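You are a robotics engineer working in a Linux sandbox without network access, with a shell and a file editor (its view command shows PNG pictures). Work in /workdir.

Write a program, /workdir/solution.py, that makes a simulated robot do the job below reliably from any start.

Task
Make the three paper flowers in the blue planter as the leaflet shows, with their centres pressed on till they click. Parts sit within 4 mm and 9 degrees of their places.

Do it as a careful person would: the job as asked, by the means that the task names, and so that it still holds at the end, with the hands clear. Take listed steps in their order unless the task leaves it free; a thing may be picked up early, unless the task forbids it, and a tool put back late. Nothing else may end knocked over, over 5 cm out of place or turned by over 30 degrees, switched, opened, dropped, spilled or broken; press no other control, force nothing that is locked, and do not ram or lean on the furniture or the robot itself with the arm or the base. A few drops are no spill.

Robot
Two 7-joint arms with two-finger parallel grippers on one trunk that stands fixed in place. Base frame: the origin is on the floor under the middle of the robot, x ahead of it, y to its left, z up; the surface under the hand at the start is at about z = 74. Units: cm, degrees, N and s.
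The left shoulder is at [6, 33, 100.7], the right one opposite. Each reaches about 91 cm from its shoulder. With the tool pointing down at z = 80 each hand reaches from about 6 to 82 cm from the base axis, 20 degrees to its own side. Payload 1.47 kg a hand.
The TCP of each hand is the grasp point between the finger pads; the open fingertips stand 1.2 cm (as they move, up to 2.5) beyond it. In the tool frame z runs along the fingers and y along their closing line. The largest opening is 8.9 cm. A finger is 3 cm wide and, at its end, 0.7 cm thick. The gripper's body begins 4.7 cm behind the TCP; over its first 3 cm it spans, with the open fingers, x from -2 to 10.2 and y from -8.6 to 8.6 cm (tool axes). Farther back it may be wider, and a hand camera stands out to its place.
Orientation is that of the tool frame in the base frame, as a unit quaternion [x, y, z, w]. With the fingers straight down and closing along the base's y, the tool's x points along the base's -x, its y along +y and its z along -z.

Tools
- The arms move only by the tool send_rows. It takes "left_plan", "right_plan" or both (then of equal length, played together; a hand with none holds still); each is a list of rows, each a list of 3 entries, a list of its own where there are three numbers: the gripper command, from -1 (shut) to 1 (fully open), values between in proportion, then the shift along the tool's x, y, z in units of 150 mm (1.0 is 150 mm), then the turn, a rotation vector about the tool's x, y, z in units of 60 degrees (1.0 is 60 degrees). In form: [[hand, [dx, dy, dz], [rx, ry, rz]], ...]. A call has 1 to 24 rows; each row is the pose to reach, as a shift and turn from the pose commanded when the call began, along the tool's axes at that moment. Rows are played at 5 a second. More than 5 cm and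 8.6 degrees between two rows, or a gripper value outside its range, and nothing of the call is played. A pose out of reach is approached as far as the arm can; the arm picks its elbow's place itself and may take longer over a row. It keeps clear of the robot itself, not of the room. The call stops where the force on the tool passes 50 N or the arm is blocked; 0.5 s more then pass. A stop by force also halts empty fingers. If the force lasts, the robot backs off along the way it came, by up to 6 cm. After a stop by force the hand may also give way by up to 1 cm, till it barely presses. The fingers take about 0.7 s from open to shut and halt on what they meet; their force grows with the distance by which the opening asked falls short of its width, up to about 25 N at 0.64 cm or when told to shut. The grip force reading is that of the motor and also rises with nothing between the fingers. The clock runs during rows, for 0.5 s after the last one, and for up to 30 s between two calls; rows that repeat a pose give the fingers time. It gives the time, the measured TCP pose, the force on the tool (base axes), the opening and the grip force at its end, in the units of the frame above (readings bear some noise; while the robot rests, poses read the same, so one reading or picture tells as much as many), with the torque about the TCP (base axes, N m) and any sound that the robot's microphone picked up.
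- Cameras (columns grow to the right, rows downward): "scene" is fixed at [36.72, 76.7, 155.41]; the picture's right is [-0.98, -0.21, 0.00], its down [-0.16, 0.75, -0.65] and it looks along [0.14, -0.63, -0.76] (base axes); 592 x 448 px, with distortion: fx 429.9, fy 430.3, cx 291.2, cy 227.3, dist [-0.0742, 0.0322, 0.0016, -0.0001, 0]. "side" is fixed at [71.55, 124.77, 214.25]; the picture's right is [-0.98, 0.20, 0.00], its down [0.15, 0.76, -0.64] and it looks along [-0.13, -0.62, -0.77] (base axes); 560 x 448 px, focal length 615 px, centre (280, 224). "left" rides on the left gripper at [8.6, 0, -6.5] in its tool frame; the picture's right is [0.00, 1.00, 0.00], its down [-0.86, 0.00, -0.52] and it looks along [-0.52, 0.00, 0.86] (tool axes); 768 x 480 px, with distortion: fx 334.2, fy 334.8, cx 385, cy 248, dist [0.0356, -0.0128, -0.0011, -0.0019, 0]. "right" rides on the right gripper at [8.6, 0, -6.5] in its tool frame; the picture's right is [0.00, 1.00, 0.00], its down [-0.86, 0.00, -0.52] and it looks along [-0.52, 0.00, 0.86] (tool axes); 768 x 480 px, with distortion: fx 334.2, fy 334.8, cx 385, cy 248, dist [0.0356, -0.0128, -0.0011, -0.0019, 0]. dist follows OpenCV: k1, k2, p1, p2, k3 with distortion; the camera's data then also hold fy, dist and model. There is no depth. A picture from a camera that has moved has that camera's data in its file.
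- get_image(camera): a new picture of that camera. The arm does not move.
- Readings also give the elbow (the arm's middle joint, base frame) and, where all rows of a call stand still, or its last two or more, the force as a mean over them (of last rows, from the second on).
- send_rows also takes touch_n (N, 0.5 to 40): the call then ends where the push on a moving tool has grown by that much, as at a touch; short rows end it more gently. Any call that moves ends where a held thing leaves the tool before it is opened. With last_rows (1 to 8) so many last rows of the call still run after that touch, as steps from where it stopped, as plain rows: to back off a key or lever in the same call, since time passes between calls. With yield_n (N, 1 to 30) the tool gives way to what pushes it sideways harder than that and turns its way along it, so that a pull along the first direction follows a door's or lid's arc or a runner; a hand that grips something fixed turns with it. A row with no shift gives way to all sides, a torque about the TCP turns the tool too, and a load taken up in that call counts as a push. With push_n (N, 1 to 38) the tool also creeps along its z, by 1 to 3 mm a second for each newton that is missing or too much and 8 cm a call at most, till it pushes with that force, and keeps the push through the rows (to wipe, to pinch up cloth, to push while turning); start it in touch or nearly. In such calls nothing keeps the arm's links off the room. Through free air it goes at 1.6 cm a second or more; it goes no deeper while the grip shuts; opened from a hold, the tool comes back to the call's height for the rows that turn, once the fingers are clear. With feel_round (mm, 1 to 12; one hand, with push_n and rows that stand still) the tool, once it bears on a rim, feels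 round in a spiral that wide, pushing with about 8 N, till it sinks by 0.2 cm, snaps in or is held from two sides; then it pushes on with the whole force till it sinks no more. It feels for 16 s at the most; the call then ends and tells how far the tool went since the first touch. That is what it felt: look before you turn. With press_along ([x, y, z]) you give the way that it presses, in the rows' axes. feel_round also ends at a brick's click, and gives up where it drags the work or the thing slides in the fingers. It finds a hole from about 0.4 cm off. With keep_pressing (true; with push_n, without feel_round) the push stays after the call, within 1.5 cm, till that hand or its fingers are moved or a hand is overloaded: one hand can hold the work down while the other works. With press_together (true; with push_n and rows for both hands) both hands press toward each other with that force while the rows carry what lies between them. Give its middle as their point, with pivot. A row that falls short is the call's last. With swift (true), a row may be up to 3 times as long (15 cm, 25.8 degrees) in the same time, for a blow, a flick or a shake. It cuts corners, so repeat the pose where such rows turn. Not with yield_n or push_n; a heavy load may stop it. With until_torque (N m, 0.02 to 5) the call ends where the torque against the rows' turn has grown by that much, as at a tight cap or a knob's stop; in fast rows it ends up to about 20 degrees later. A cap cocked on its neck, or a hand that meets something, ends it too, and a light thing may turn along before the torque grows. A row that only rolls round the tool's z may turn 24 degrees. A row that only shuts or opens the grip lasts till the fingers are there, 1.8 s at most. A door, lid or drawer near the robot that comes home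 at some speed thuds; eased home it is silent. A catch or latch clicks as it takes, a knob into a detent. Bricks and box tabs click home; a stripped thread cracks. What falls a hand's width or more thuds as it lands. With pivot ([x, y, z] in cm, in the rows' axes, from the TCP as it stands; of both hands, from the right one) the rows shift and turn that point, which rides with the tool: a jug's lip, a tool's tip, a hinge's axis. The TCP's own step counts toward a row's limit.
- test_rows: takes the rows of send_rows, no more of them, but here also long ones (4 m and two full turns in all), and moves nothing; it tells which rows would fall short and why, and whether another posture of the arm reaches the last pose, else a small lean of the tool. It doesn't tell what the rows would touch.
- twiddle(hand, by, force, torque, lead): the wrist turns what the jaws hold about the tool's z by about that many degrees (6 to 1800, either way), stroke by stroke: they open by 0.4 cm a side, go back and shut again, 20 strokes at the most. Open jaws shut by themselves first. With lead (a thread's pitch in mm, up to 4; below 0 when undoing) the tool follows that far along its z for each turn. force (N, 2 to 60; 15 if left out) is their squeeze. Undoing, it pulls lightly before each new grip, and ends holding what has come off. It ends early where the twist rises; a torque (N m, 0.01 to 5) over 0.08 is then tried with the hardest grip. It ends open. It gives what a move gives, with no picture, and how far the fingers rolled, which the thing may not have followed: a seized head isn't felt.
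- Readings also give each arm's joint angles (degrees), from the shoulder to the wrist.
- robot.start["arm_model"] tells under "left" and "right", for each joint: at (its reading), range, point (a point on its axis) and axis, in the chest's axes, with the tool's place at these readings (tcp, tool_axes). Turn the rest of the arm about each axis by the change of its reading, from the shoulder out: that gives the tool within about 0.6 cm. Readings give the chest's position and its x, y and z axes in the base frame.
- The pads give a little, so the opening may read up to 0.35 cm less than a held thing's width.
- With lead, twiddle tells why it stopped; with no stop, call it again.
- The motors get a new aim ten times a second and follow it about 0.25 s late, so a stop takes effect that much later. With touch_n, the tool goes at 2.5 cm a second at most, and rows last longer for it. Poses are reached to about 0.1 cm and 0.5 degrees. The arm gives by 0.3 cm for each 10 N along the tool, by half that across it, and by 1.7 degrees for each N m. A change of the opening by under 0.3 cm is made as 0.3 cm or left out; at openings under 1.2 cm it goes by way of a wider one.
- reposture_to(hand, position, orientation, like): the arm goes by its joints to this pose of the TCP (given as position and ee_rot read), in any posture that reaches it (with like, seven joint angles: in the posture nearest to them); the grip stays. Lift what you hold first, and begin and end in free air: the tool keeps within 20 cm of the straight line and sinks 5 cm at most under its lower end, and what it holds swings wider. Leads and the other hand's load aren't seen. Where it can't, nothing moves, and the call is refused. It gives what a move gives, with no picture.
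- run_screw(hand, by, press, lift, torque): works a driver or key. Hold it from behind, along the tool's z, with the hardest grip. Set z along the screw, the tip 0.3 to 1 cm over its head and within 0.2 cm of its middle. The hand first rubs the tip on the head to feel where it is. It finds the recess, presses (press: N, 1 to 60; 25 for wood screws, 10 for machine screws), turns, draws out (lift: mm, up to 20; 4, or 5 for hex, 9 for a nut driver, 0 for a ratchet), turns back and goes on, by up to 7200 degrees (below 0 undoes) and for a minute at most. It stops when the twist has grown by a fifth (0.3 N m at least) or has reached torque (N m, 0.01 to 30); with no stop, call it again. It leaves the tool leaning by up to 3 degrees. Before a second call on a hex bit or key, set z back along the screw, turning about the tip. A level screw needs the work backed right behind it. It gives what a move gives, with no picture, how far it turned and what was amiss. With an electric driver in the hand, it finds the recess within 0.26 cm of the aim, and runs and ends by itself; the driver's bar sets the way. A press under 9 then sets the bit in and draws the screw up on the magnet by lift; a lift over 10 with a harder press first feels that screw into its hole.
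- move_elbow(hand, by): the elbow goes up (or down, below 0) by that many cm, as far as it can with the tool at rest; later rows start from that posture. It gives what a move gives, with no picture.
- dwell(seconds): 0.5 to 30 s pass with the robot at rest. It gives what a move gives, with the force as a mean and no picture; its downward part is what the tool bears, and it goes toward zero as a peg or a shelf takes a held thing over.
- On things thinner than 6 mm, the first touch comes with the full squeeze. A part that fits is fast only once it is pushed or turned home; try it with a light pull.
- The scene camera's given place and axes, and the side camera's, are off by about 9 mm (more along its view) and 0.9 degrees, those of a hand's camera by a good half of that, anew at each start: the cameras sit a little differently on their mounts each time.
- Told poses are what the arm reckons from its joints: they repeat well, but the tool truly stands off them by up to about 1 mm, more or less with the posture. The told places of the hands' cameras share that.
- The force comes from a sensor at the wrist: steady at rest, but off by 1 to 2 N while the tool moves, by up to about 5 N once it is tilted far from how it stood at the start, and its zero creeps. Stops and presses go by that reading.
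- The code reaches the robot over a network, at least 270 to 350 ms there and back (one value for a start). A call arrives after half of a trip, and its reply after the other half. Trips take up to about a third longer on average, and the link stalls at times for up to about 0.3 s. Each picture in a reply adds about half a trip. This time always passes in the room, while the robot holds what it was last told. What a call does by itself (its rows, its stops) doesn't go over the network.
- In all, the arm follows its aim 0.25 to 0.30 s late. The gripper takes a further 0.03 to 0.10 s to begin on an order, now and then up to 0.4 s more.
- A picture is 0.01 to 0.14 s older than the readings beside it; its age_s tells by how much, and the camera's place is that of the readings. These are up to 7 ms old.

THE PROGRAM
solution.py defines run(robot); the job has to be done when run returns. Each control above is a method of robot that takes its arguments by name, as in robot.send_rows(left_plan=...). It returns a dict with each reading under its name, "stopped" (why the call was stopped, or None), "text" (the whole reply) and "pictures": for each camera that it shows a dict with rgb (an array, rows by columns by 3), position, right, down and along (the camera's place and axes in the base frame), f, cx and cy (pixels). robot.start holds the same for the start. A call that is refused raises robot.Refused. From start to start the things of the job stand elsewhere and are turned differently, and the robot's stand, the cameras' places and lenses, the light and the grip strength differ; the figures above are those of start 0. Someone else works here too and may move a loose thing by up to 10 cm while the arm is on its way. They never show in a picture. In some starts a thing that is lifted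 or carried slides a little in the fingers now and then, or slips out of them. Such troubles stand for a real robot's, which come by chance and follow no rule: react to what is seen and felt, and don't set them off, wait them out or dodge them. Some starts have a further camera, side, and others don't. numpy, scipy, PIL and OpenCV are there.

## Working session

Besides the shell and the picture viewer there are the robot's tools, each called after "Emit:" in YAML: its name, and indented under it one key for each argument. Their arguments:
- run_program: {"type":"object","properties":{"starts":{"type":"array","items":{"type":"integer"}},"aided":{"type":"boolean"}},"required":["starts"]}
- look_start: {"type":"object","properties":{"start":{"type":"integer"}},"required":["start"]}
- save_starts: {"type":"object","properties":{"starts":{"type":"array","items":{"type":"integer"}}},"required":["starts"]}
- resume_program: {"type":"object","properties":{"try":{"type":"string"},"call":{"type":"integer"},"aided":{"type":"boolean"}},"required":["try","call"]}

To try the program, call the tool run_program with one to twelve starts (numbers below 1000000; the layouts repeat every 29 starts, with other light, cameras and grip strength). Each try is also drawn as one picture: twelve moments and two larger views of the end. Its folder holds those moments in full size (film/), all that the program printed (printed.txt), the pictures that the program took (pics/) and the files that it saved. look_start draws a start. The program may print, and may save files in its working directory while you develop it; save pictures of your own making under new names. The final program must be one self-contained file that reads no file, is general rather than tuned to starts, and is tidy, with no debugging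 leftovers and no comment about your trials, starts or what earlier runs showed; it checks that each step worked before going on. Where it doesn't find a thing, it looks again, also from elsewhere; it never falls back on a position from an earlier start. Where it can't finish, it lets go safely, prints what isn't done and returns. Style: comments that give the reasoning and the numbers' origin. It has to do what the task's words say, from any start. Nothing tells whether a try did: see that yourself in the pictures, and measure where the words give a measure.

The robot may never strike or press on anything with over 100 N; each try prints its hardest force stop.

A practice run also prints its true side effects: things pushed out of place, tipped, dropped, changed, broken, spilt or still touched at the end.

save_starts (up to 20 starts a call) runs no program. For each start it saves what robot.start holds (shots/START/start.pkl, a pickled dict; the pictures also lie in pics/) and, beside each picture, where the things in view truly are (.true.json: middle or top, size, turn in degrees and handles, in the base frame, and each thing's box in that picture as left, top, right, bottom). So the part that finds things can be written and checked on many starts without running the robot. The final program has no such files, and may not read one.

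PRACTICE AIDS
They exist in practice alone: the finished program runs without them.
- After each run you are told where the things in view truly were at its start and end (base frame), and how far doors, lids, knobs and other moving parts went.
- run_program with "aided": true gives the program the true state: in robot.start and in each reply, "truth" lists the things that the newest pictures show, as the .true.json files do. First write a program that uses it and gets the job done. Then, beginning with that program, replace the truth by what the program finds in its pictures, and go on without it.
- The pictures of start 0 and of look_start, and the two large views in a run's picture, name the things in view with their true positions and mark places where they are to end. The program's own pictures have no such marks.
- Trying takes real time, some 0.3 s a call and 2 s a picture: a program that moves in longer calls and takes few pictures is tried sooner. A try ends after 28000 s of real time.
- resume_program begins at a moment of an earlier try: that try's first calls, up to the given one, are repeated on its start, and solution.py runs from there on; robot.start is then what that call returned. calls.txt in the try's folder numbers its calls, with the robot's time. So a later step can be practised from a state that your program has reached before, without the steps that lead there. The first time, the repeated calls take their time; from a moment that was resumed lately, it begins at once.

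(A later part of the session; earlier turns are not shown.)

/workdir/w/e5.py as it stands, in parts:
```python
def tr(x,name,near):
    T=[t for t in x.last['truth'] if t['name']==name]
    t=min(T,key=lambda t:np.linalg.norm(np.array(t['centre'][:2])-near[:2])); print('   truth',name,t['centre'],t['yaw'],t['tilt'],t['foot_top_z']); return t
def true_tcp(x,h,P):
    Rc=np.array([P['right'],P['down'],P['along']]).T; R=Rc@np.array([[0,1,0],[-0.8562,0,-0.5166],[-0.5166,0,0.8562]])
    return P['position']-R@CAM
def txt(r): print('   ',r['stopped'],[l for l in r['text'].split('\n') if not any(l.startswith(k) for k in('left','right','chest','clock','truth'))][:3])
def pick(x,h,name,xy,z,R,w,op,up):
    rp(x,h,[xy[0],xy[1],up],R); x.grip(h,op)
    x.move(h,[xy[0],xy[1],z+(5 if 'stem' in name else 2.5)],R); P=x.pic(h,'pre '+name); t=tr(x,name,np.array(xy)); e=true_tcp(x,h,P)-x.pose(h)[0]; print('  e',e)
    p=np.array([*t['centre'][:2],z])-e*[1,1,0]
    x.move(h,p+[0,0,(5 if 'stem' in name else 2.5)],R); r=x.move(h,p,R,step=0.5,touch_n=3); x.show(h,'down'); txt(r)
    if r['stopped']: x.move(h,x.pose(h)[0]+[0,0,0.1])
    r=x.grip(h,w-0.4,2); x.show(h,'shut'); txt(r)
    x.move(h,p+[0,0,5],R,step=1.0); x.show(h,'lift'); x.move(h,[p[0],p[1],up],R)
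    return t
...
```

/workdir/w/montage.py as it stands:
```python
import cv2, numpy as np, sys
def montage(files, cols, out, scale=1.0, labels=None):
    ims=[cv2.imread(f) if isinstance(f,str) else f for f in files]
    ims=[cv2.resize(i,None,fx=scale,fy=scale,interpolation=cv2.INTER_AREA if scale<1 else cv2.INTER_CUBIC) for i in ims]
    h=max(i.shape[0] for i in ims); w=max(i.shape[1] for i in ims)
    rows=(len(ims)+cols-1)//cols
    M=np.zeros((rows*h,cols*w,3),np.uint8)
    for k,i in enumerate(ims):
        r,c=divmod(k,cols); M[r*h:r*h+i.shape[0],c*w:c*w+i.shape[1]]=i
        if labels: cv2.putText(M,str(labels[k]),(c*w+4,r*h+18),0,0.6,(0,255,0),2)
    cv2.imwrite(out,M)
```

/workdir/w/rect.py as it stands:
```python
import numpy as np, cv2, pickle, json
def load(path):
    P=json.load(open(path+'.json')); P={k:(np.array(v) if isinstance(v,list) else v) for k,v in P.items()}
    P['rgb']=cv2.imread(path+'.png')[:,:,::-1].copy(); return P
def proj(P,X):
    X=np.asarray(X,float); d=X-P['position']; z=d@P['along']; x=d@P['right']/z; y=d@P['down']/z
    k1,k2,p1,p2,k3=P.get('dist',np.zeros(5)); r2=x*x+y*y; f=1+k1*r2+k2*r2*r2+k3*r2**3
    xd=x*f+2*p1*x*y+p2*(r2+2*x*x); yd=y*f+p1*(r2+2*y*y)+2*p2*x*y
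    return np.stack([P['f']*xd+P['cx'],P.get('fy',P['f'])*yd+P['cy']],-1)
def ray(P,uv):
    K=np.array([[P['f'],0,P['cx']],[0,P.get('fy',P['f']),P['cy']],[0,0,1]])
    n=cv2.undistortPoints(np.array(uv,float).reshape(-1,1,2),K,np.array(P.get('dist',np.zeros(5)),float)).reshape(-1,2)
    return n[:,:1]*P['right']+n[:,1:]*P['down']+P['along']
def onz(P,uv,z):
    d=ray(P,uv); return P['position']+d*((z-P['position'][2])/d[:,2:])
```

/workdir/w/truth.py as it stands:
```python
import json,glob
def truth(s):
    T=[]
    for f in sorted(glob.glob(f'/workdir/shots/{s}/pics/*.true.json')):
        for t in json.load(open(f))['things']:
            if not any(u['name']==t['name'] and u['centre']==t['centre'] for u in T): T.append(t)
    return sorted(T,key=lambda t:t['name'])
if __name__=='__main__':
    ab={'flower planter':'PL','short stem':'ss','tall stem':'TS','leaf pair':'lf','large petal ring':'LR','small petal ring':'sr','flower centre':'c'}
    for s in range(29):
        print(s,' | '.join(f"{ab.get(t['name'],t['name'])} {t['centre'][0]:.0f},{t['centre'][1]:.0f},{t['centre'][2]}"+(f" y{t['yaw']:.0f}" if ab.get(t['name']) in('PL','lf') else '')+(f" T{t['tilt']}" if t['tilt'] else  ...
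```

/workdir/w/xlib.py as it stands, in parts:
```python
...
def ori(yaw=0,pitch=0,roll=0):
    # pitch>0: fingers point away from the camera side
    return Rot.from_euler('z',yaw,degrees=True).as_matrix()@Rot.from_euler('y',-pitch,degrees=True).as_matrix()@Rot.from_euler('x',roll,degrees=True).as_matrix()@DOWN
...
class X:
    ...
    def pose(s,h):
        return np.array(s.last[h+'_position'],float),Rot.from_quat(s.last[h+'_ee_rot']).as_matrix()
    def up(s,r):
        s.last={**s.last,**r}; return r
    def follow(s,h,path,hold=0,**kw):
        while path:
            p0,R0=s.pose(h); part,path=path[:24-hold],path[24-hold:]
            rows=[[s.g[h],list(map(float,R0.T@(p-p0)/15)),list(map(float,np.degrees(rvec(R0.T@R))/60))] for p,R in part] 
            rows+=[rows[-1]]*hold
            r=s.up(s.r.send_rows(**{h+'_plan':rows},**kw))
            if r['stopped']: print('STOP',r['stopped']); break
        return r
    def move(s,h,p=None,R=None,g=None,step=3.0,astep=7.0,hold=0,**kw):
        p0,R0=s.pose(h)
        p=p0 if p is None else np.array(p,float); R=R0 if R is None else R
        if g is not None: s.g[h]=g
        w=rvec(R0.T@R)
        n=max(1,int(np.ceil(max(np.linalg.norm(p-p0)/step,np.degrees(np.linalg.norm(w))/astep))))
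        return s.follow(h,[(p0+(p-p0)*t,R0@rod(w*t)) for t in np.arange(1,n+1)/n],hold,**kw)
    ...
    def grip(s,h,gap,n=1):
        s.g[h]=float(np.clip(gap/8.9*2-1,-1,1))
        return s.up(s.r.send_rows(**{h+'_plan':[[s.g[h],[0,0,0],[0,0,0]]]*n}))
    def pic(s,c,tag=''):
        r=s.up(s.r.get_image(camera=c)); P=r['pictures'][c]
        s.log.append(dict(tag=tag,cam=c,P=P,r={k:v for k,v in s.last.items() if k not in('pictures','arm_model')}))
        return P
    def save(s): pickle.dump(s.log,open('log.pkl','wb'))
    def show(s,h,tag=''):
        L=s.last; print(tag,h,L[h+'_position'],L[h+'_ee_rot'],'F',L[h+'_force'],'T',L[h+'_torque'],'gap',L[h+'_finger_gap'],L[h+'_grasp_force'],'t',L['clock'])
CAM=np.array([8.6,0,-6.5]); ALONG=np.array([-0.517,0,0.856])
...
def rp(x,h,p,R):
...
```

View /workdir/w/m0.png

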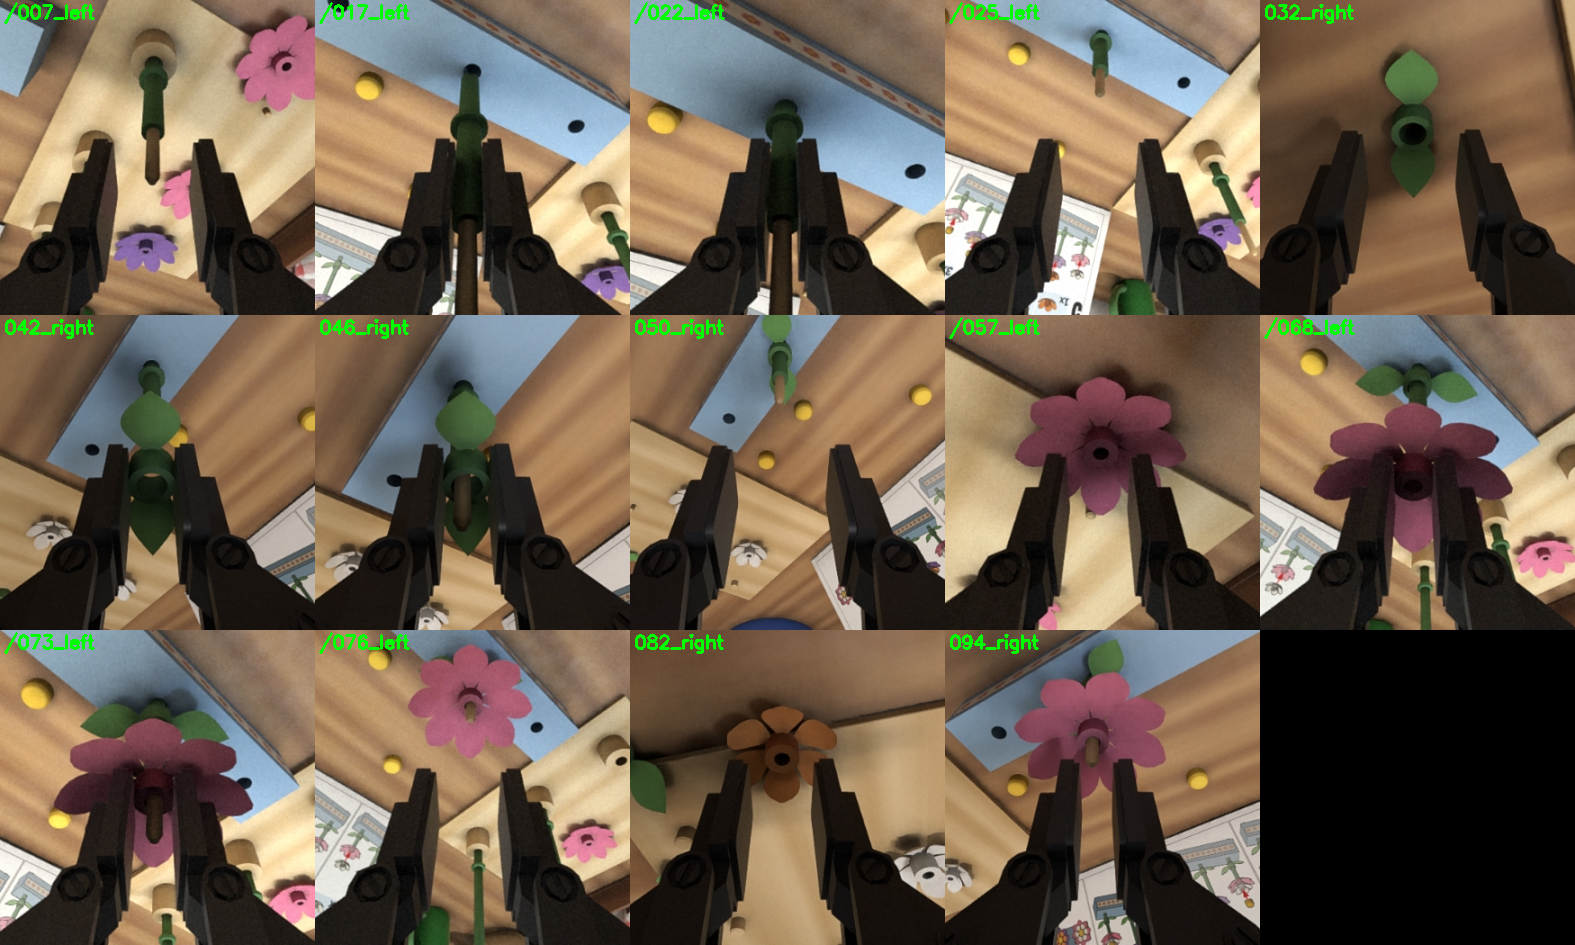

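```bash
cd /workdir/w; python3 - <<'E'
s=open('e5.py').read()
s=s[:s.index('def pick')]+'''
def txt(r): print('   ',(r['stopped'] or '')[:20],[l[:90] for l in r['text'].split('\\n') if not any(l.startswith(k) for k in('left','right','chest','clock','truth','stopped'))][:3],[k for k in r if not any(k.startswith(j) for j in('left','right','chest','clock','truth','stopped','text','pictures'))])
COR=np.array([-1.3,0,2.5])
def pick(x,h,name,xy,z,R,w,op,up,G=COR):
    o=R@G
    rp(x,h,np.array([xy[0],xy[1],up])-o,R); x.grip(h,op); hov=np.array([0,0,6 if 'stem' in name else 2.5])
    x.move(h,np.array([xy[0],xy[1],z])+hov-o,R); P=x.pic(h,'pre '+name); t=tr(x,name,np.array(xy)); e=true_tcp(x,h,P)-x.pose(h)[0]; print('  e',e)
    p=np.array([*t['centre'][:2],z])-e-o
    x.move(h,p+hov,R); r=x.move(h,p,R,step=0.4,touch_n=2); print('down: G z',(x.pose(h)[0]+o+e)[2]-t['foot_top_z'][0]); txt(r)
    if r['stopped']: x.move(h,x.pose(h)[0]+[0,0,0.05])
    r=x.grip(h,w-0.6,2); x.show(h,'shut'); txt(r)
    x.move(h,p+[0,0,5],R,step=1.0); x.show(h,'lift'); x.move(h,np.array([xy[0],xy[1],up])-o,R)
    return t
def place(x,h,name,xy,z0,z1,R,up,op,f=3,press=0,G=COR):
    o=R@G
    rp(x,h,np.array([xy[0],xy[1],up])-o,R); x.move(h,np.array([xy[0],xy[1],z0])-o,R); P=x.pic(h,'held '+name); t=tr(x,name,np.array(xy)); e=true_tcp(x,h,P)-x.pose(h)[0]; print('  e',e)
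    p=x.pose(h)[0]; d=np.array(xy)-t['centre'][:2]
    if np.abs(d).max()>2: print('LOST'); return
    p[:2]+=d
    x.move(h,p,R); r=x.move(h,[p[0],p[1],z1-o[2]],R,step=0.3,touch_n=f); x.show(h,'placed'); txt(r)
    x.pic(h,'placed '+name); tr(x,name,np.array(xy))
    r=x.grip(h,op,2); txt(r); x.move(h,[p[0],p[1],up-o[2]],R,step=1.5); x.pic(h,'after '+name); return tr(x,name,np.array(xy))
def run(robot):
    x=X(robot); x.pic('scene')
    rp(x,'right',[45,-15,90],ori(200,-35)); x.grip('right',1.8); x.move('right',[42,-10,78]);x.move('right',[42,-10,76],step=0.2,touch_n=1.5); x.show('right','table'); P=x.pic('right'); print(true_tcp(x,'right',P))
    x.move('right',[42,-10,90]); rp(x,'right',[40,-25,97],ori(-20))
    H=[53.5,4.5]
    pick(x,'left','tall stem',[71.1,23.5],92.4-4.4,ori(170,-30),1.04,3,102,np.array([0,0,0.6]))
    place(x,'left','tall stem',H,93,87,ori(160,-30),102,3,G=np.array([0,0,0.6]))
    s=tr(x,'tall stem',np.array(H)); top=s['foot_top_z'][1]; H=s['centre'][:2]
    rp(x,'left',[35,40,100],ori(60))
    pick(x,'right','leaf pair',[51.5,-44.2],74.3,ori(180+31,-37),1.86,3.2,100)
    place(x,'right','leaf pair',H,top+1.2,80.3,ori(180,-37),100,3.2)
    rp(x,'right',[40,-25,97],ori(-20))
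    pick(x,'left','large petal ring',[71.1,34.5],75.05,ori(180,-35),1.6,2.6,100)
    place(x,'left','large petal ring',H,top+1.5,top-3.5,ori(180,-35),100,2.6)
    rp(x,'left',[35,40,100],ori(60))
    pick(x,'right','small petal ring',[45.8,-26.7],75.2,ori(197,-35),1.6,2.6,100)
    place(x,'right','small petal ring',H,top+1.5,top-2.5,ori(180,-35),100,2.6)
    pick(x,'right','flower centre',[69.9,7.6],74.3,ori(210,-35),2.1,3.4,100)
    t=place(x,'right','flower centre',H,top+1.2,top-1.5,ori(210,-35),100,3.2)
    rp(x,'right',[H[0],H[1],100],ori(210,0)); x.grip('right',0.0)
    r=x.move('right',[H[0],H[1],top+1],step=0.4,touch_n=2); x.show('right','touch'); txt(r)
    for f in (5,10,15,20,28,36):
        r=x.up(x.r.send_rows(right_plan=[[-1,[0,0,0],[0,0,0]]]*8,push_n=f)); x.show('right','push'); txt(r)
    x.move('right',[H[0],H[1],100]); x.pic('right','end'); tr(x,'flower centre',np.array(H))
    for t in x.last['truth']:
        if np.hypot(t['centre'][0]-H[0],t['centre'][1]-H[1])<1: print(t['name'],t['centre'],t['yaw'],t['tilt'],t['foot_top_z'])
    x.save()
'''
open('e6.py','w').write(s)
E
sed -i "s/if r\['stopped'\]: print('STOP',r\['stopped'\]); break/if r['stopped']: break/; s/print(tag,h,L\[h+'_position'\],L\[h+'_ee_rot'\],/print(tag,h,L[h+'_position'],/" xlib.py; cat xlib.py e6.py > ../solution.py
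```

```text
(no output)
```

Emit:
run_program:
  starts: [3]
  aided: true

```text
start 3: the program ran to its end; ended at 220 s after 109 calls; force stops 0; side effects: none; picture: runs/011_start3/film.png
truly, at the start (base frame, cm): flower planter middle [53.5, 4.5, 76.3], turned -90.0 degrees; short stem middle [49.9, 23.5, 81.6], turned 90.0 degrees; leaf pair middle [44.4, -35.0, 75.0], turned 40.0 degrees; large petal ring middle [45.8, 32.5, 75.5], turned 123.0 degrees; small petal ring middle [56.3, -20.0, 75.4], turned -40.0 degrees; tall stem middle [71.1, 23.5, 83.6], turned 90.0 degrees; leaf pair middle [51.5, -44.2, 74.7], turned -24.0 degrees; large petal ring middle [71.1, 34.5, 75.5], turned 90.0 degrees; small petal ring middle [45.8, -26.7, 75.4], turned -13.0 degrees; short stem middle [60.5, 23.5, 81.6], turned 90.0 degrees; leaf pair middle [56.3, -35.6, 75.5], turned 179.0 degrees; large petal ring middle [60.5, 34.5, 75.5], turned 90.0 degrees; small petal ring middle [68.1, -24.8, 75.5], turned 147.0 degrees; flower centre middle [61.0, -9.4, 74.8], turned -20.0 degrees; flower centre middle [60.5, -1.1, 74.8], turned 42.0 degrees; flower centre middle [69.9, 7.6, 74.8], turned -130.0 degrees
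truly, at the end (base frame, cm): flower planter middle [53.5, 4.5, 76.3], turned -90.0 degrees; short stem middle [49.9, 23.5, 81.6], turned 90.0 degrees; leaf pair middle [44.3, -35.0, 75.0], turned 40.0 degrees; large petal ring middle [45.8, 32.5, 75.5], turned 123.0 degrees; small petal ring middle [56.3, -20.0, 75.4], turned -40.0 degrees; tall stem middle [53.5, 4.5, 84.0], turned 81.0 degrees; leaf pair middle [53.5, 4.6, 81.2], turned -49.0 degrees; large petal ring middle [53.5, 4.6, 90.4], turned 91.0 degrees; small petal ring middle [53.5, 4.6, 91.5], turned -32.0 degrees; short stem middle [60.5, 23.6, 81.6], turned 90.0 degrees; leaf pair middle [56.3, -35.6, 75.5], turned 179.0 degrees; large petal ring middle [60.5, 34.5, 75.5], turned 90.0 degrees; small petal ring middle [68.1, -24.8, 75.5], turned 147.0 degrees; flower centre middle [61.0, -9.4, 74.8], turned -20.0 degrees; flower centre middle [60.5, -1.1, 74.8], turned 42.0 degrees; flower centre middle [69.9, 7.6, 74.8], turned -130.0 degrees
.4] 94.0 0 [89.7, 91.2]
     [] []
   truth large petal ring [53.4, 4.5, 90.4] 94.0 0 [89.7, 91.2]
   truth small petal ring [45.8, -26.7, 75.4] -13.0 0 [74.8, 76.1]
  e [-0.046 -0.043  0.178]
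down: G z 0.9748542600211749
    stopped in row 7 (ri [] []
shut right [45.49, -26.75, 78.46] F [0.6, -0.3, 1.1] T [-0.03, 0.11, 0.07] gap 1.56 16.5 t 155.7
     [] []
lift right [45.52, -26.7, 82.85] F [0.3, -0.5, 1.2] T [0.01, 0.1, 0.09] gap 1.56 15.8 t 157.8
   truth small petal ring [53.4, 4.5, 94.2] -30.0 0 [93.5, 94.9]
  e [-0.036 -0.021  0.17 ]
placed right [53.05, 4.47, 94.39] F [0.6, 0.0, 1.4] T [-0.02, 0.1, 0.04] gap 1.52 16.0 t 169.6
    stopped in row 12 (r [] []
   truth small petal ring [53.4, 4.5, 91.5] -26.0 1 [90.8, 92.3]
     [] []
   truth small petal ring [53.5, 4.5, 91.5] -26.0 0 [90.9, 92.2]
   truth flower centre [69.9, 7.6, 74.8] -130.0 0 [74.0, 75.5]
  e [ 0.017 -0.039  0.144]
down: G z 1.810677316021156
     ['the right wrist leant on something, up to 25 N'] ['the right wrist leant on something, up to 25 N']
shut right [70.33, 7.42, 78.39] F [0.0, -0.9, 1.4] T [0.01, 0.08, 0.1] gap 1.52 0.1 t 186.4
     ['the right wrist leant on something, up to 24 N'] ['the right wrist leant on something, up to 24 N']
lift right [68.9, 7.57, 80.5] F [0.1, -0.7, 1.4] T [0.01, 0.08, 0.1] gap 1.52 0.2 t 188.2
   truth flower centre [60.5, -1.1, 74.8] 42.0 0 [74.0, 75.5]
  e [-0.036  0.004  0.151]
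LOST
touch right [53.43, 4.51, 95.11] F [-0.2, -0.4, 0.2] T [0.04, -0.05, 0.0] gap 0.0 22.4 t 202.7
    stopped in row 15 (r [] []
push right [53.5, 4.48, 95.05] F [-0.4, -0.4, 4.6] T [0.04, -0.06, 0.0] gap 0.0 21.8 t 205.3
     [] []
push right [53.53, 4.65, 94.94] F [-0.3, -0.4, 9.7] T [0.07, -0.07, 0.0] gap 0.0 22.3 t 207.8
     [] []
push right [53.64, 4.72, 94.84] F [0.0, -0.1, 14.7] T [0.02, -0.05, 0.0] gap 0.0 21.9 t 210.3
     [] []
push right [53.65, 4.74, 94.77] F [0.1, -0.6, 19.1] T [0.05, -0.09, 0.01] gap 0.0 21.9 t 212.8
     [] []
push right [53.74, 4.93, 94.68] F [-1.2, -0.4, 27.5] T [0.03, 0.0, 0.0] gap 0.0 21.8 t 215.4
     [] []
push right [53.86, 5.01, 94.65] F [-2.9, -2.0, 35.8] T [0.02, 0.0, 0.0] gap 0.0 22.2 t 218.0
     [] []
   truth flower centre [60.5, -1.1, 74.8] 42.0 0 [74.0, 75.5]
flower planter [53.5, 4.5, 76.3] -90.0 0 [74.0, 78.7]
tall stem [53.6, 4.5, 84.0] 81.0 0 [75.2, 92.8]
leaf pair [53.5, 4.6, 81.2] -49.0 0 [80.5, 81.9]
large petal ring [53.6, 4.6, 90.4] 91.0 0 [89.7, 91.2]
small petal ring [53.6, 4.6, 91.5] -32.0 0 [90.9, 92.2]
```

```bash
cd /workdir/w; grep -v "^     \[\] \[\]" ../runs/011_start3/printed.txt | cut -c1-130 | head -36; python3 - <<'E'
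from montage import *
import pickle
L=pickle.load(open('../runs/011_start3/log.pkl','rb'))[2:]
montage([e['P']['rgb'][130:480,210:560,::-1].copy() for e in L],7,'m0.png',0.78,[f"{i+2} {e['tag']}" for i,e in enumerate(L)])
for e in L[16:18]: print(e['r']['right_joint angles'],e['r']['right_elbow'])
E
```

```text
table right [42.03, -10.07, 76.96] F [0.3, -0.6, 1.6] T [0.02, 0.13, 0.1] gap 1.77 0.0 t 11.1
[ 41.988 -10.068  77.117]
   truth tall stem [71.1, 23.5, 83.6] 90.0 0 [74.8, 92.4]
  e [ 0.089 -0.082 -0.05 ]
down: G z 13.190028807729348
shut left [70.71, 23.7, 88.6] F [-0.1, 0.2, 0.3] T [-0.03, 0.02, -0.01] gap 1.08 22.1 t 33.6
lift left [70.72, 23.69, 93.61] F [-0.3, 0.2, 0.1] T [-0.02, -0.03, -0.01] gap 1.08 21.8 t 35.6
   truth tall stem [53.6, 4.5, 88.5] 80.0 0 [79.7, 97.3]
  e [ 0.043 -0.083 -0.031]
placed left [53.08, 4.6, 92.35] F [-0.3, 0.3, 0.3] T [0.0, -0.02, 0.0] gap 1.08 22.3 t 46.2
    stopped in row 7 (le [] []
   truth tall stem [53.5, 4.4, 87.3] 80.0 0 [78.5, 96.1]
   truth tall stem [53.4, 4.5, 84.0] 81.0 1 [75.2, 92.8]
   truth tall stem [53.4, 4.5, 84.0] 81.0 1 [75.2, 92.8]
   truth leaf pair [51.5, -44.2, 74.7] -24.0 0 [74.0, 75.3]
  e [-0.051 -0.01   0.171]
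down: G z 0.2824742487841121
shut right [51.19, -44.47, 76.9] F [0.2, -0.8, 1.8] T [-0.02, 0.13, 0.12] gap 1.88 21.5 t 67.6
lift right [51.17, -44.41, 81.88] F [0.3, -0.7, 1.5] T [-0.02, 0.11, 0.1] gap 1.88 21.6 t 69.8
   truth leaf pair [53.3, 4.4, 94.5] -51.0 1 [93.8, 95.3]
  e [-0.004 -0.091  0.225]
placed right [53.02, 4.67, 83.39] F [0.9, -0.6, 1.6] T [0.01, 0.13, 0.07] gap 1.88 21.2 t 90.7
    stopped in row 22 (r [] []
   truth leaf pair [53.4, 4.7, 81.2] -51.0 1 [80.5, 81.9]
   truth leaf pair [53.5, 4.6, 81.2] -50.0 0 [80.5, 81.8]
   truth large petal ring [71.1, 34.5, 75.5] 90.0 0 [74.8, 76.3]
  e [ 0.002 -0.124  0.016]
down: G z 0.5228661980211626
    stopped in row 7 (le [] []
shut left [70.69, 34.64, 78.09] F [-0.4, 0.5, 0.3] T [-0.04, -0.03, -0.03] gap 1.6 18.3 t 116.5
lift left [70.7, 34.61, 82.89] F [-0.5, 0.2, 0.1] T [-0.02, -0.06, -0.01] gap 1.6 18.5 t 118.5
   truth large petal ring [53.3, 4.5, 94.5] 94.0 0 [93.7, 95.3]
  e [ 0.01  -0.168 -0.039]
placed left [53.08, 4.56, 92.95] F [-0.3, 0.5, 0.7] T [-0.05, -0.02, -0.04] gap 1.6 18.0 t 130.3
    stopped in row 16 (l [] []
   truth large petal ring [53.4, 4.5, 90.4] 94.0 0 [89.7, 91.2]
[33.9, 50.4, -2.0, 86.8, -3.6, 8.0, 6.2] [27.6, -18.7, 115.31]
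[40.1, 7.1, -1.8, 122.9, -16.7, 16.1, 23.1] [12.9, -27.39, 129.09]
```

View /workdir/w/m0.png

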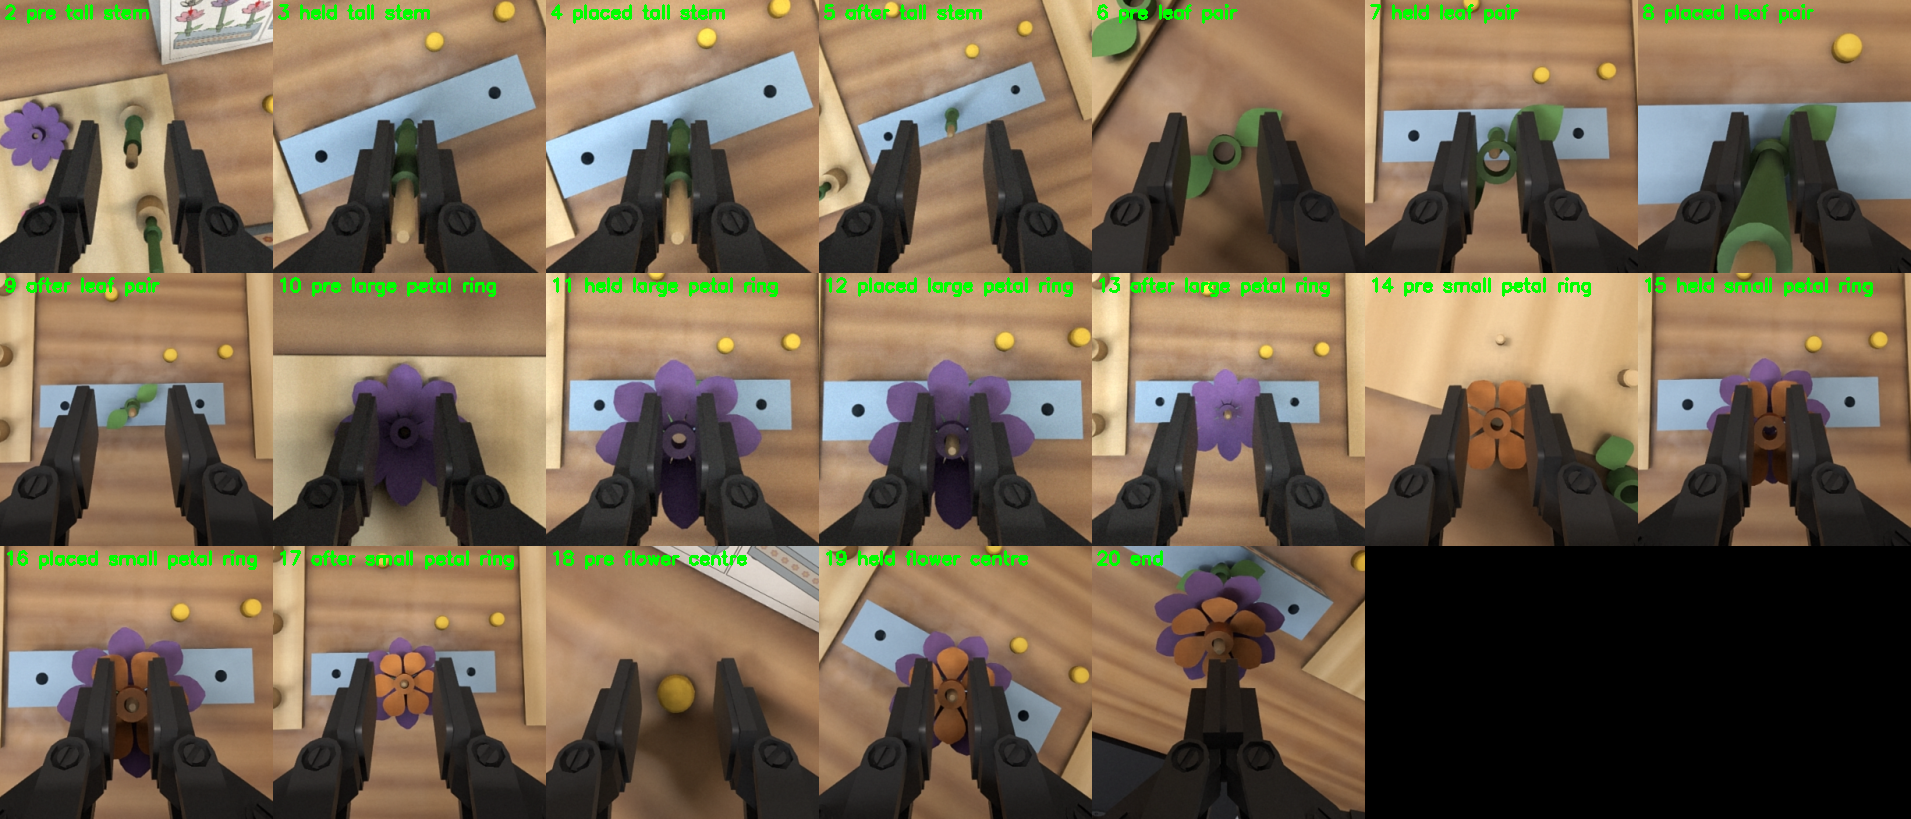

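```bash
cd /workdir/w; awk '$2>168 && $2<182' ../runs/011_start3/calls.txt; python3 - <<'E'
s=open('e6.py').read()
s=s[:s.index('def run')]+'''
def run(robot):
    print([k for k in robot.start if k in('arm_model','truth','pictures')])
    st=pickle.load(open('/workdir/shots/3/start.pkl','rb')); robot.start={**st,**robot.start}
    x=X(robot); x.g['right']=-0.4; x.pic('scene'); H=[53.5,4.55]; top=92.8
    pick(x,'right','flower centre',[61,-9.4],74.3,ori(250,-30),2.1,3.4,100)
    t=place(x,'right','flower centre',H,top+1.2,top-1.5,ori(210,-30),100,3.2)
    rp(x,'right',[H[0],H[1],100],ori(210,0)); x.grip('right',0.0)
    r=x.move('right',[H[0],H[1],top+1],step=0.4,touch_n=2); x.show('right','touch'); txt(r)
    for f in (5,10,15,20,28,36):
        r=x.up(x.r.send_rows(right_plan=[[-1,[0,0,0],[0,0,0]]]*8,push_n=f)); x.show('right','push'); txt(r); x.pic('right'); tr(x,'flower centre',np.array(H))
    x.move('right',[H[0],H[1],100]); x.pic('right','end'); tr(x,'flower centre',np.array(H))
    for t in x.last['truth']:
        if np.hypot(t['centre'][0]-H[0],t['centre'][1]-H[1])<1: print(t['name'],t['centre'],t['yaw'],t['tilt'],t['foot_top_z'])
    x.save()
'''
open('e7.py','w').write(s)
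E
cat xlib.py e7.py > ../solution.py
```

```text
82 169.6 s send_rows
83 169.9 s get_image
84 171.6 s send_rows
85 173.8 s send_rows
86 174.2 s get_image
87 176.7 s reposture_to
88 178.1 s send_rows
89 180.7 s send_rows
90 181.1 s get_image
```

Emit:
resume_program:
  try: "011_start3"
  call: 85
  aided: true

```text
start 3: the program ran to its end; ended at 233 s after 36 calls; force stops 0; side effects: none; picture: runs/012_start3/film.png
truly, at the start (base frame, cm): flower planter middle [53.5, 4.5, 76.3], turned -90.0 degrees; short stem middle [49.9, 23.5, 81.6], turned 90.0 degrees; leaf pair middle [44.4, -35.0, 75.0], turned 40.0 degrees; large petal ring middle [45.8, 32.5, 75.5], turned 123.0 degrees; small petal ring middle [56.3, -20.0, 75.4], turned -40.0 degrees; tall stem middle [71.1, 23.5, 83.6], turned 90.0 degrees; leaf pair middle [51.5, -44.2, 74.7], turned -24.0 degrees; large petal ring middle [71.1, 34.5, 75.5], turned 90.0 degrees; small petal ring middle [45.8, -26.7, 75.4], turned -13.0 degrees; short stem middle [60.5, 23.5, 81.6], turned 90.0 degrees; leaf pair middle [56.3, -35.6, 75.5], turned 179.0 degrees; large petal ring middle [60.5, 34.5, 75.5], turned 90.0 degrees; small petal ring middle [68.1, -24.8, 75.5], turned 147.0 degrees; flower centre middle [61.0, -9.4, 74.8], turned -20.0 degrees; flower centre middle [60.5, -1.1, 74.8], turned 42.0 degrees; flower centre middle [69.9, 7.6, 74.8], turned -130.0 degrees
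truly, at the end (base frame, cm): flower planter middle [53.5, 4.5, 76.3], turned -90.0 degrees; short stem middle [49.9, 23.5, 81.6], turned 90.0 degrees; leaf pair middle [44.3, -35.0, 75.0], turned 40.0 degrees; large petal ring middle [45.8, 32.5, 75.5], turned 123.0 degrees; small petal ring middle [56.3, -20.0, 75.4], turned -40.0 degrees; tall stem middle [53.5, 4.5, 84.0], turned 81.0 degrees; leaf pair middle [53.5, 4.6, 81.2], turned -50.0 degrees; large petal ring middle [53.5, 4.6, 90.4], turned 95.0 degrees; small petal ring middle [53.5, 4.5, 91.5], turned -26.0 degrees; short stem middle [60.5, 23.6, 81.6], turned 90.0 degrees; leaf pair middle [56.3, -35.6, 75.5], turned 179.0 degrees; large petal ring middle [60.5, 34.5, 75.5], turned 90.0 degrees; small petal ring middle [68.1, -24.8, 75.5], turned 147.0 degrees; flower centre middle [53.5, 4.5, 92.9], turned -45.0 degrees; flower centre middle [60.5, -1.1, 74.8], turned 42.0 degrees; flower centre middle [69.9, 7.6, 74.8], turned -130.0 degrees
['truth', 'pictures', 'arm_model']
   truth flower centre [61.0, -9.4, 74.8] -20.0 0 [74.0, 75.5]
  e [-0.06  -0.026  0.094]
down: G z 0.2785995105388963
     [] []
shut right [60.93, -9.4, 76.98] F [-0.6, -1.4, 1.8] T [0.01, -0.06, 0.03] gap 2.07 21.7 t 187.6
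     [] []
lift right [61.07, -9.58, 82.04] F [-0.5, -1.3, 1.3] T [0.03, -0.04, 0.03] gap 2.07 21.4 t 189.8
   truth flower centre [53.3, 4.5, 94.6] -48.0 1 [93.8, 95.4]
  e [-0.039 -0.03   0.118]
placed right [53.6, 4.59, 95.18] F [0.2, -1.0, 2.1] T [0.02, 0.08, 0.1] gap 2.07 15.4 t 200.7
    stopped in row 8 (ri [] []
   truth flower centre [53.5, 4.6, 93.0] -44.0 1 [92.2, 93.8]
     [] []
   truth flower centre [53.5, 4.5, 93.0] -44.0 0 [92.3, 93.8]
touch right [53.54, 4.61, 96.19] F [-0.5, -0.2, 0.7] T [0.02, -0.08, 0.0] gap 0.0 22.6 t 212.5
    stopped in row 12 (r [] []
push right [53.54, 4.6, 96.16] F [-0.1, -0.2, 4.2] T [0.0, 0.0, 0.0] gap 0.0 21.9 t 215.1
     [] []
   truth flower centre [53.5, 4.5, 93.0] -44.0 0 [92.2, 93.8]
push right [53.61, 4.66, 96.12] F [-0.1, -0.4, 9.8] T [0.03, -0.03, -0.01] gap 0.0 22.0 t 218.1
     [] []
   truth flower centre [53.6, 4.6, 93.0] -44.0 0 [92.2, 93.8]
push right [53.7, 4.76, 96.01] F [-0.1, -0.3, 14.7] T [0.0, -0.05, 0.0] gap 0.0 22.1 t 221.2
     ['heard: snap'] ['heard']
   truth flower centre [53.7, 4.7, 92.9] -44.0 1 [92.1, 93.7]
push right [53.79, 4.77, 95.97] F [0.1, -0.4, 20.5] T [0.02, -0.03, 0.0] gap 0.0 21.8 t 224.3
     [] []
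   truth flower centre [53.8, 4.7, 92.9] -44.0 1 [92.1, 93.7]
push right [53.89, 4.9, 95.97] F [0.2, -0.3, 28.1] T [0.03, -0.04, 0.0] gap 0.0 21.9 t 227.4
     [] []
   truth flower centre [53.9, 4.9, 92.9] -44.0 2 [92.0, 93.7]
push right [54.07, 5.05, 95.95] F [0.2, -0.1, 35.8] T [0.02, -0.07, -0.01] gap 0.0 22.1 t 230.5
     [] []
   truth flower centre [54.1, 5.0, 92.8] -44.0 3 [92.0, 93.7]
   truth flower centre [53.6, 4.6, 92.9] -45.0 0 [92.1, 93.7]
flower planter [53.5, 4.5, 76.3] -90.0 0 [74.0, 78.7]
tall stem [53.6, 4.6, 84.0] 81.0 0 [75.2, 92.8]
leaf pair [53.5, 4.6, 81.2] -50.0 0 [80.5, 81.9]
large petal ring [53.6, 4.6, 90.4] 95.0 0 [89.7, 91.2]
small petal ring [53.6, 4.6, 91.5] -26.0 0 [90.9, 92.2]
flower centre [53.6, 4.6, 92.9] -45.0 0 [92.1, 93.7]
```

```bash
cd /workdir/w
cat > col1.py <<'E'
import numpy as np, cv2, pickle
from rect import *
from truth import truth
np.set_printoptions(precision=2,suppress=True,linewidth=150)
D={}
def chroma(c): c=np.log(np.asarray(c,float)+4); return np.stack([c[...,0]-c[...,1],c[...,2]-c[...,1],c[...,1]],-1)
for s in range(29):
  T=truth(s); ts=[t for t in T if t['name']=='tall stem'][0]['centre']
  for h in('left','right'):
    P=load(f'../shots/{s}/pics/000_{h}'); im=cv2.GaussianBlur(P['rgb'].astype(np.float32),(0,0),0.8)
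    def samp(X):
        uv=proj(P,X).round().astype(int); ok=(uv[:,0]>2)&(uv[:,0]<765)&(uv[:,1]>2)&((uv[:,1]<310)|((abs(uv[:,0]-385)<110)&(uv[:,1]<470))); uv=uv[ok]
        return chroma(im[uv[:,1],uv[:,0]])
    rng=np.random.default_rng(0)
    tab=samp(np.c_[rng.uniform(ts[0]-50,ts[0]-36,800),rng.uniform(ts[1]-70,ts[1]+30,800),np.full(800,74)]); ref=np.median(tab,0)
    D.setdefault('ref',[]).append(ref[None]); D.setdefault('table',[]).append(tab[:60]-ref)
    D.setdefault('board',[]).append(samp(np.c_[rng.uniform(ts[0]-24,ts[0],60),rng.choice([ts[1]+4.5,ts[1]-39],60),np.full(60,74.8)])-ref)
    D.setdefault('paper',[]).append(samp(np.c_[np.full(30,ts[0]+7.3),rng.uniform(ts[1]-40,ts[1]-3,30),np.full(30,75.6)])-ref)
    for t in T:
        c=np.array(t['centre']); n=t['name']; y=np.radians(t['yaw'])
        if t['tilt']>5: continue
        if 'ring' in n: k=8 if 'large' in n else 6; a=y+np.arange(k)*2*np.pi/k; X=c+np.c_[np.cos(a),np.sin(a),0*a]*(2.2 if k==8 else 1.8)
        elif 'leaf' in n: X=c+np.outer([-2.3,2.3],[np.cos(y),np.sin(y),0])
        elif 'centre' in n: X=c[None]+[0,0,.2]
        elif 'planter' in n: X=c+[0,0,2.35]+np.outer([-5,-3,3,5],[np.cos(y),np.sin(y),0])
        else: X=c+np.outer([-1,0,1],[0,0,1]); n='stem'
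        v=samp(X)-ref
        if not len(v): continue
        v=np.median(v,0)[None]
        if 'large' in n: n='purple' if v[0,0]<0.05 and v[0,1]>0.6 else 'pink'
        if 'small' in n: n='white' if v[0,1]>0.1 else 'orange'
        D.setdefault(n,[]).append(v)
im=np.full((800,700,3),255,np.uint8); cols={'table':(40,80,140),'board':(100,190,220),'paper':(200,200,200),'pink':(180,100,255),'purple':(160,40,120),'white':(0,0,0),'orange':(0,120,255),'leaf pair':(0,200,0),'stem':(0,90,0),'flower centre':(0,220,255),'flower planter':(255,150,0)}
for n,v in D.items():
    v=np.concatenate(v); print(f'{n:15}',len(v),np.median(v,0),np.percentile(v,5,0),np.percentile(v,95,0))
    if n in cols:
        for a in v: cv2.circle(im,(int(400+a[0]*300),int(450-a[1]*300)),2,cols[n],-1)
cv2.imwrite('a.png',im)
E
python3 col1.py
```

```text
ref             58 [ 0.27 -0.32  4.75] [ 0.23 -0.38  4.58] [ 0.33 -0.25  4.93]
table           3472 [-0.  0. -0.] [-0.05 -0.08 -0.24] [0.05 0.09 0.2 ]
board           2603 [-0.1  -0.01  0.47] [-0.15 -0.08  0.15] [-0.06  0.04  0.6 ]
paper           856 [-0.22  0.24  0.52] [-0.25  0.19  0.2 ] [-0.19  0.26  0.66]
flower planter  56 [-0.39  0.39  0.52] [-0.41  0.36  0.38] [-0.37  0.41  0.62]
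pink            86 [0.33 0.46 0.01] [ 0.2   0.38 -0.22] [0.35 0.51 0.12]
purple          20 [ 0.03  0.71 -0.24] [ 0.02  0.67 -0.32] [ 0.04  0.75 -0.17]
stem            97 [-0.43 -0.29 -0.53] [-0.52 -0.39 -0.83] [-0.07  0.05  0.51]
orange          48 [ 0.18 -0.27  0.03] [-0.09 -0.34 -0.42] [0.21 0.03 0.24]
flower centre   123 [-0.06 -0.61  0.46] [-0.12 -0.73 -0.1 ] [ 0.02 -0.18  0.62]
leaf pair       73 [-0.56 -0.26  0.15] [-0.6  -0.3  -0.53] [-0.01 -0.06  0.32]
white           75 [-0.21  0.22  0.5 ] [-0.24  0.12  0.15] [-0.15  0.25  0.65]
```

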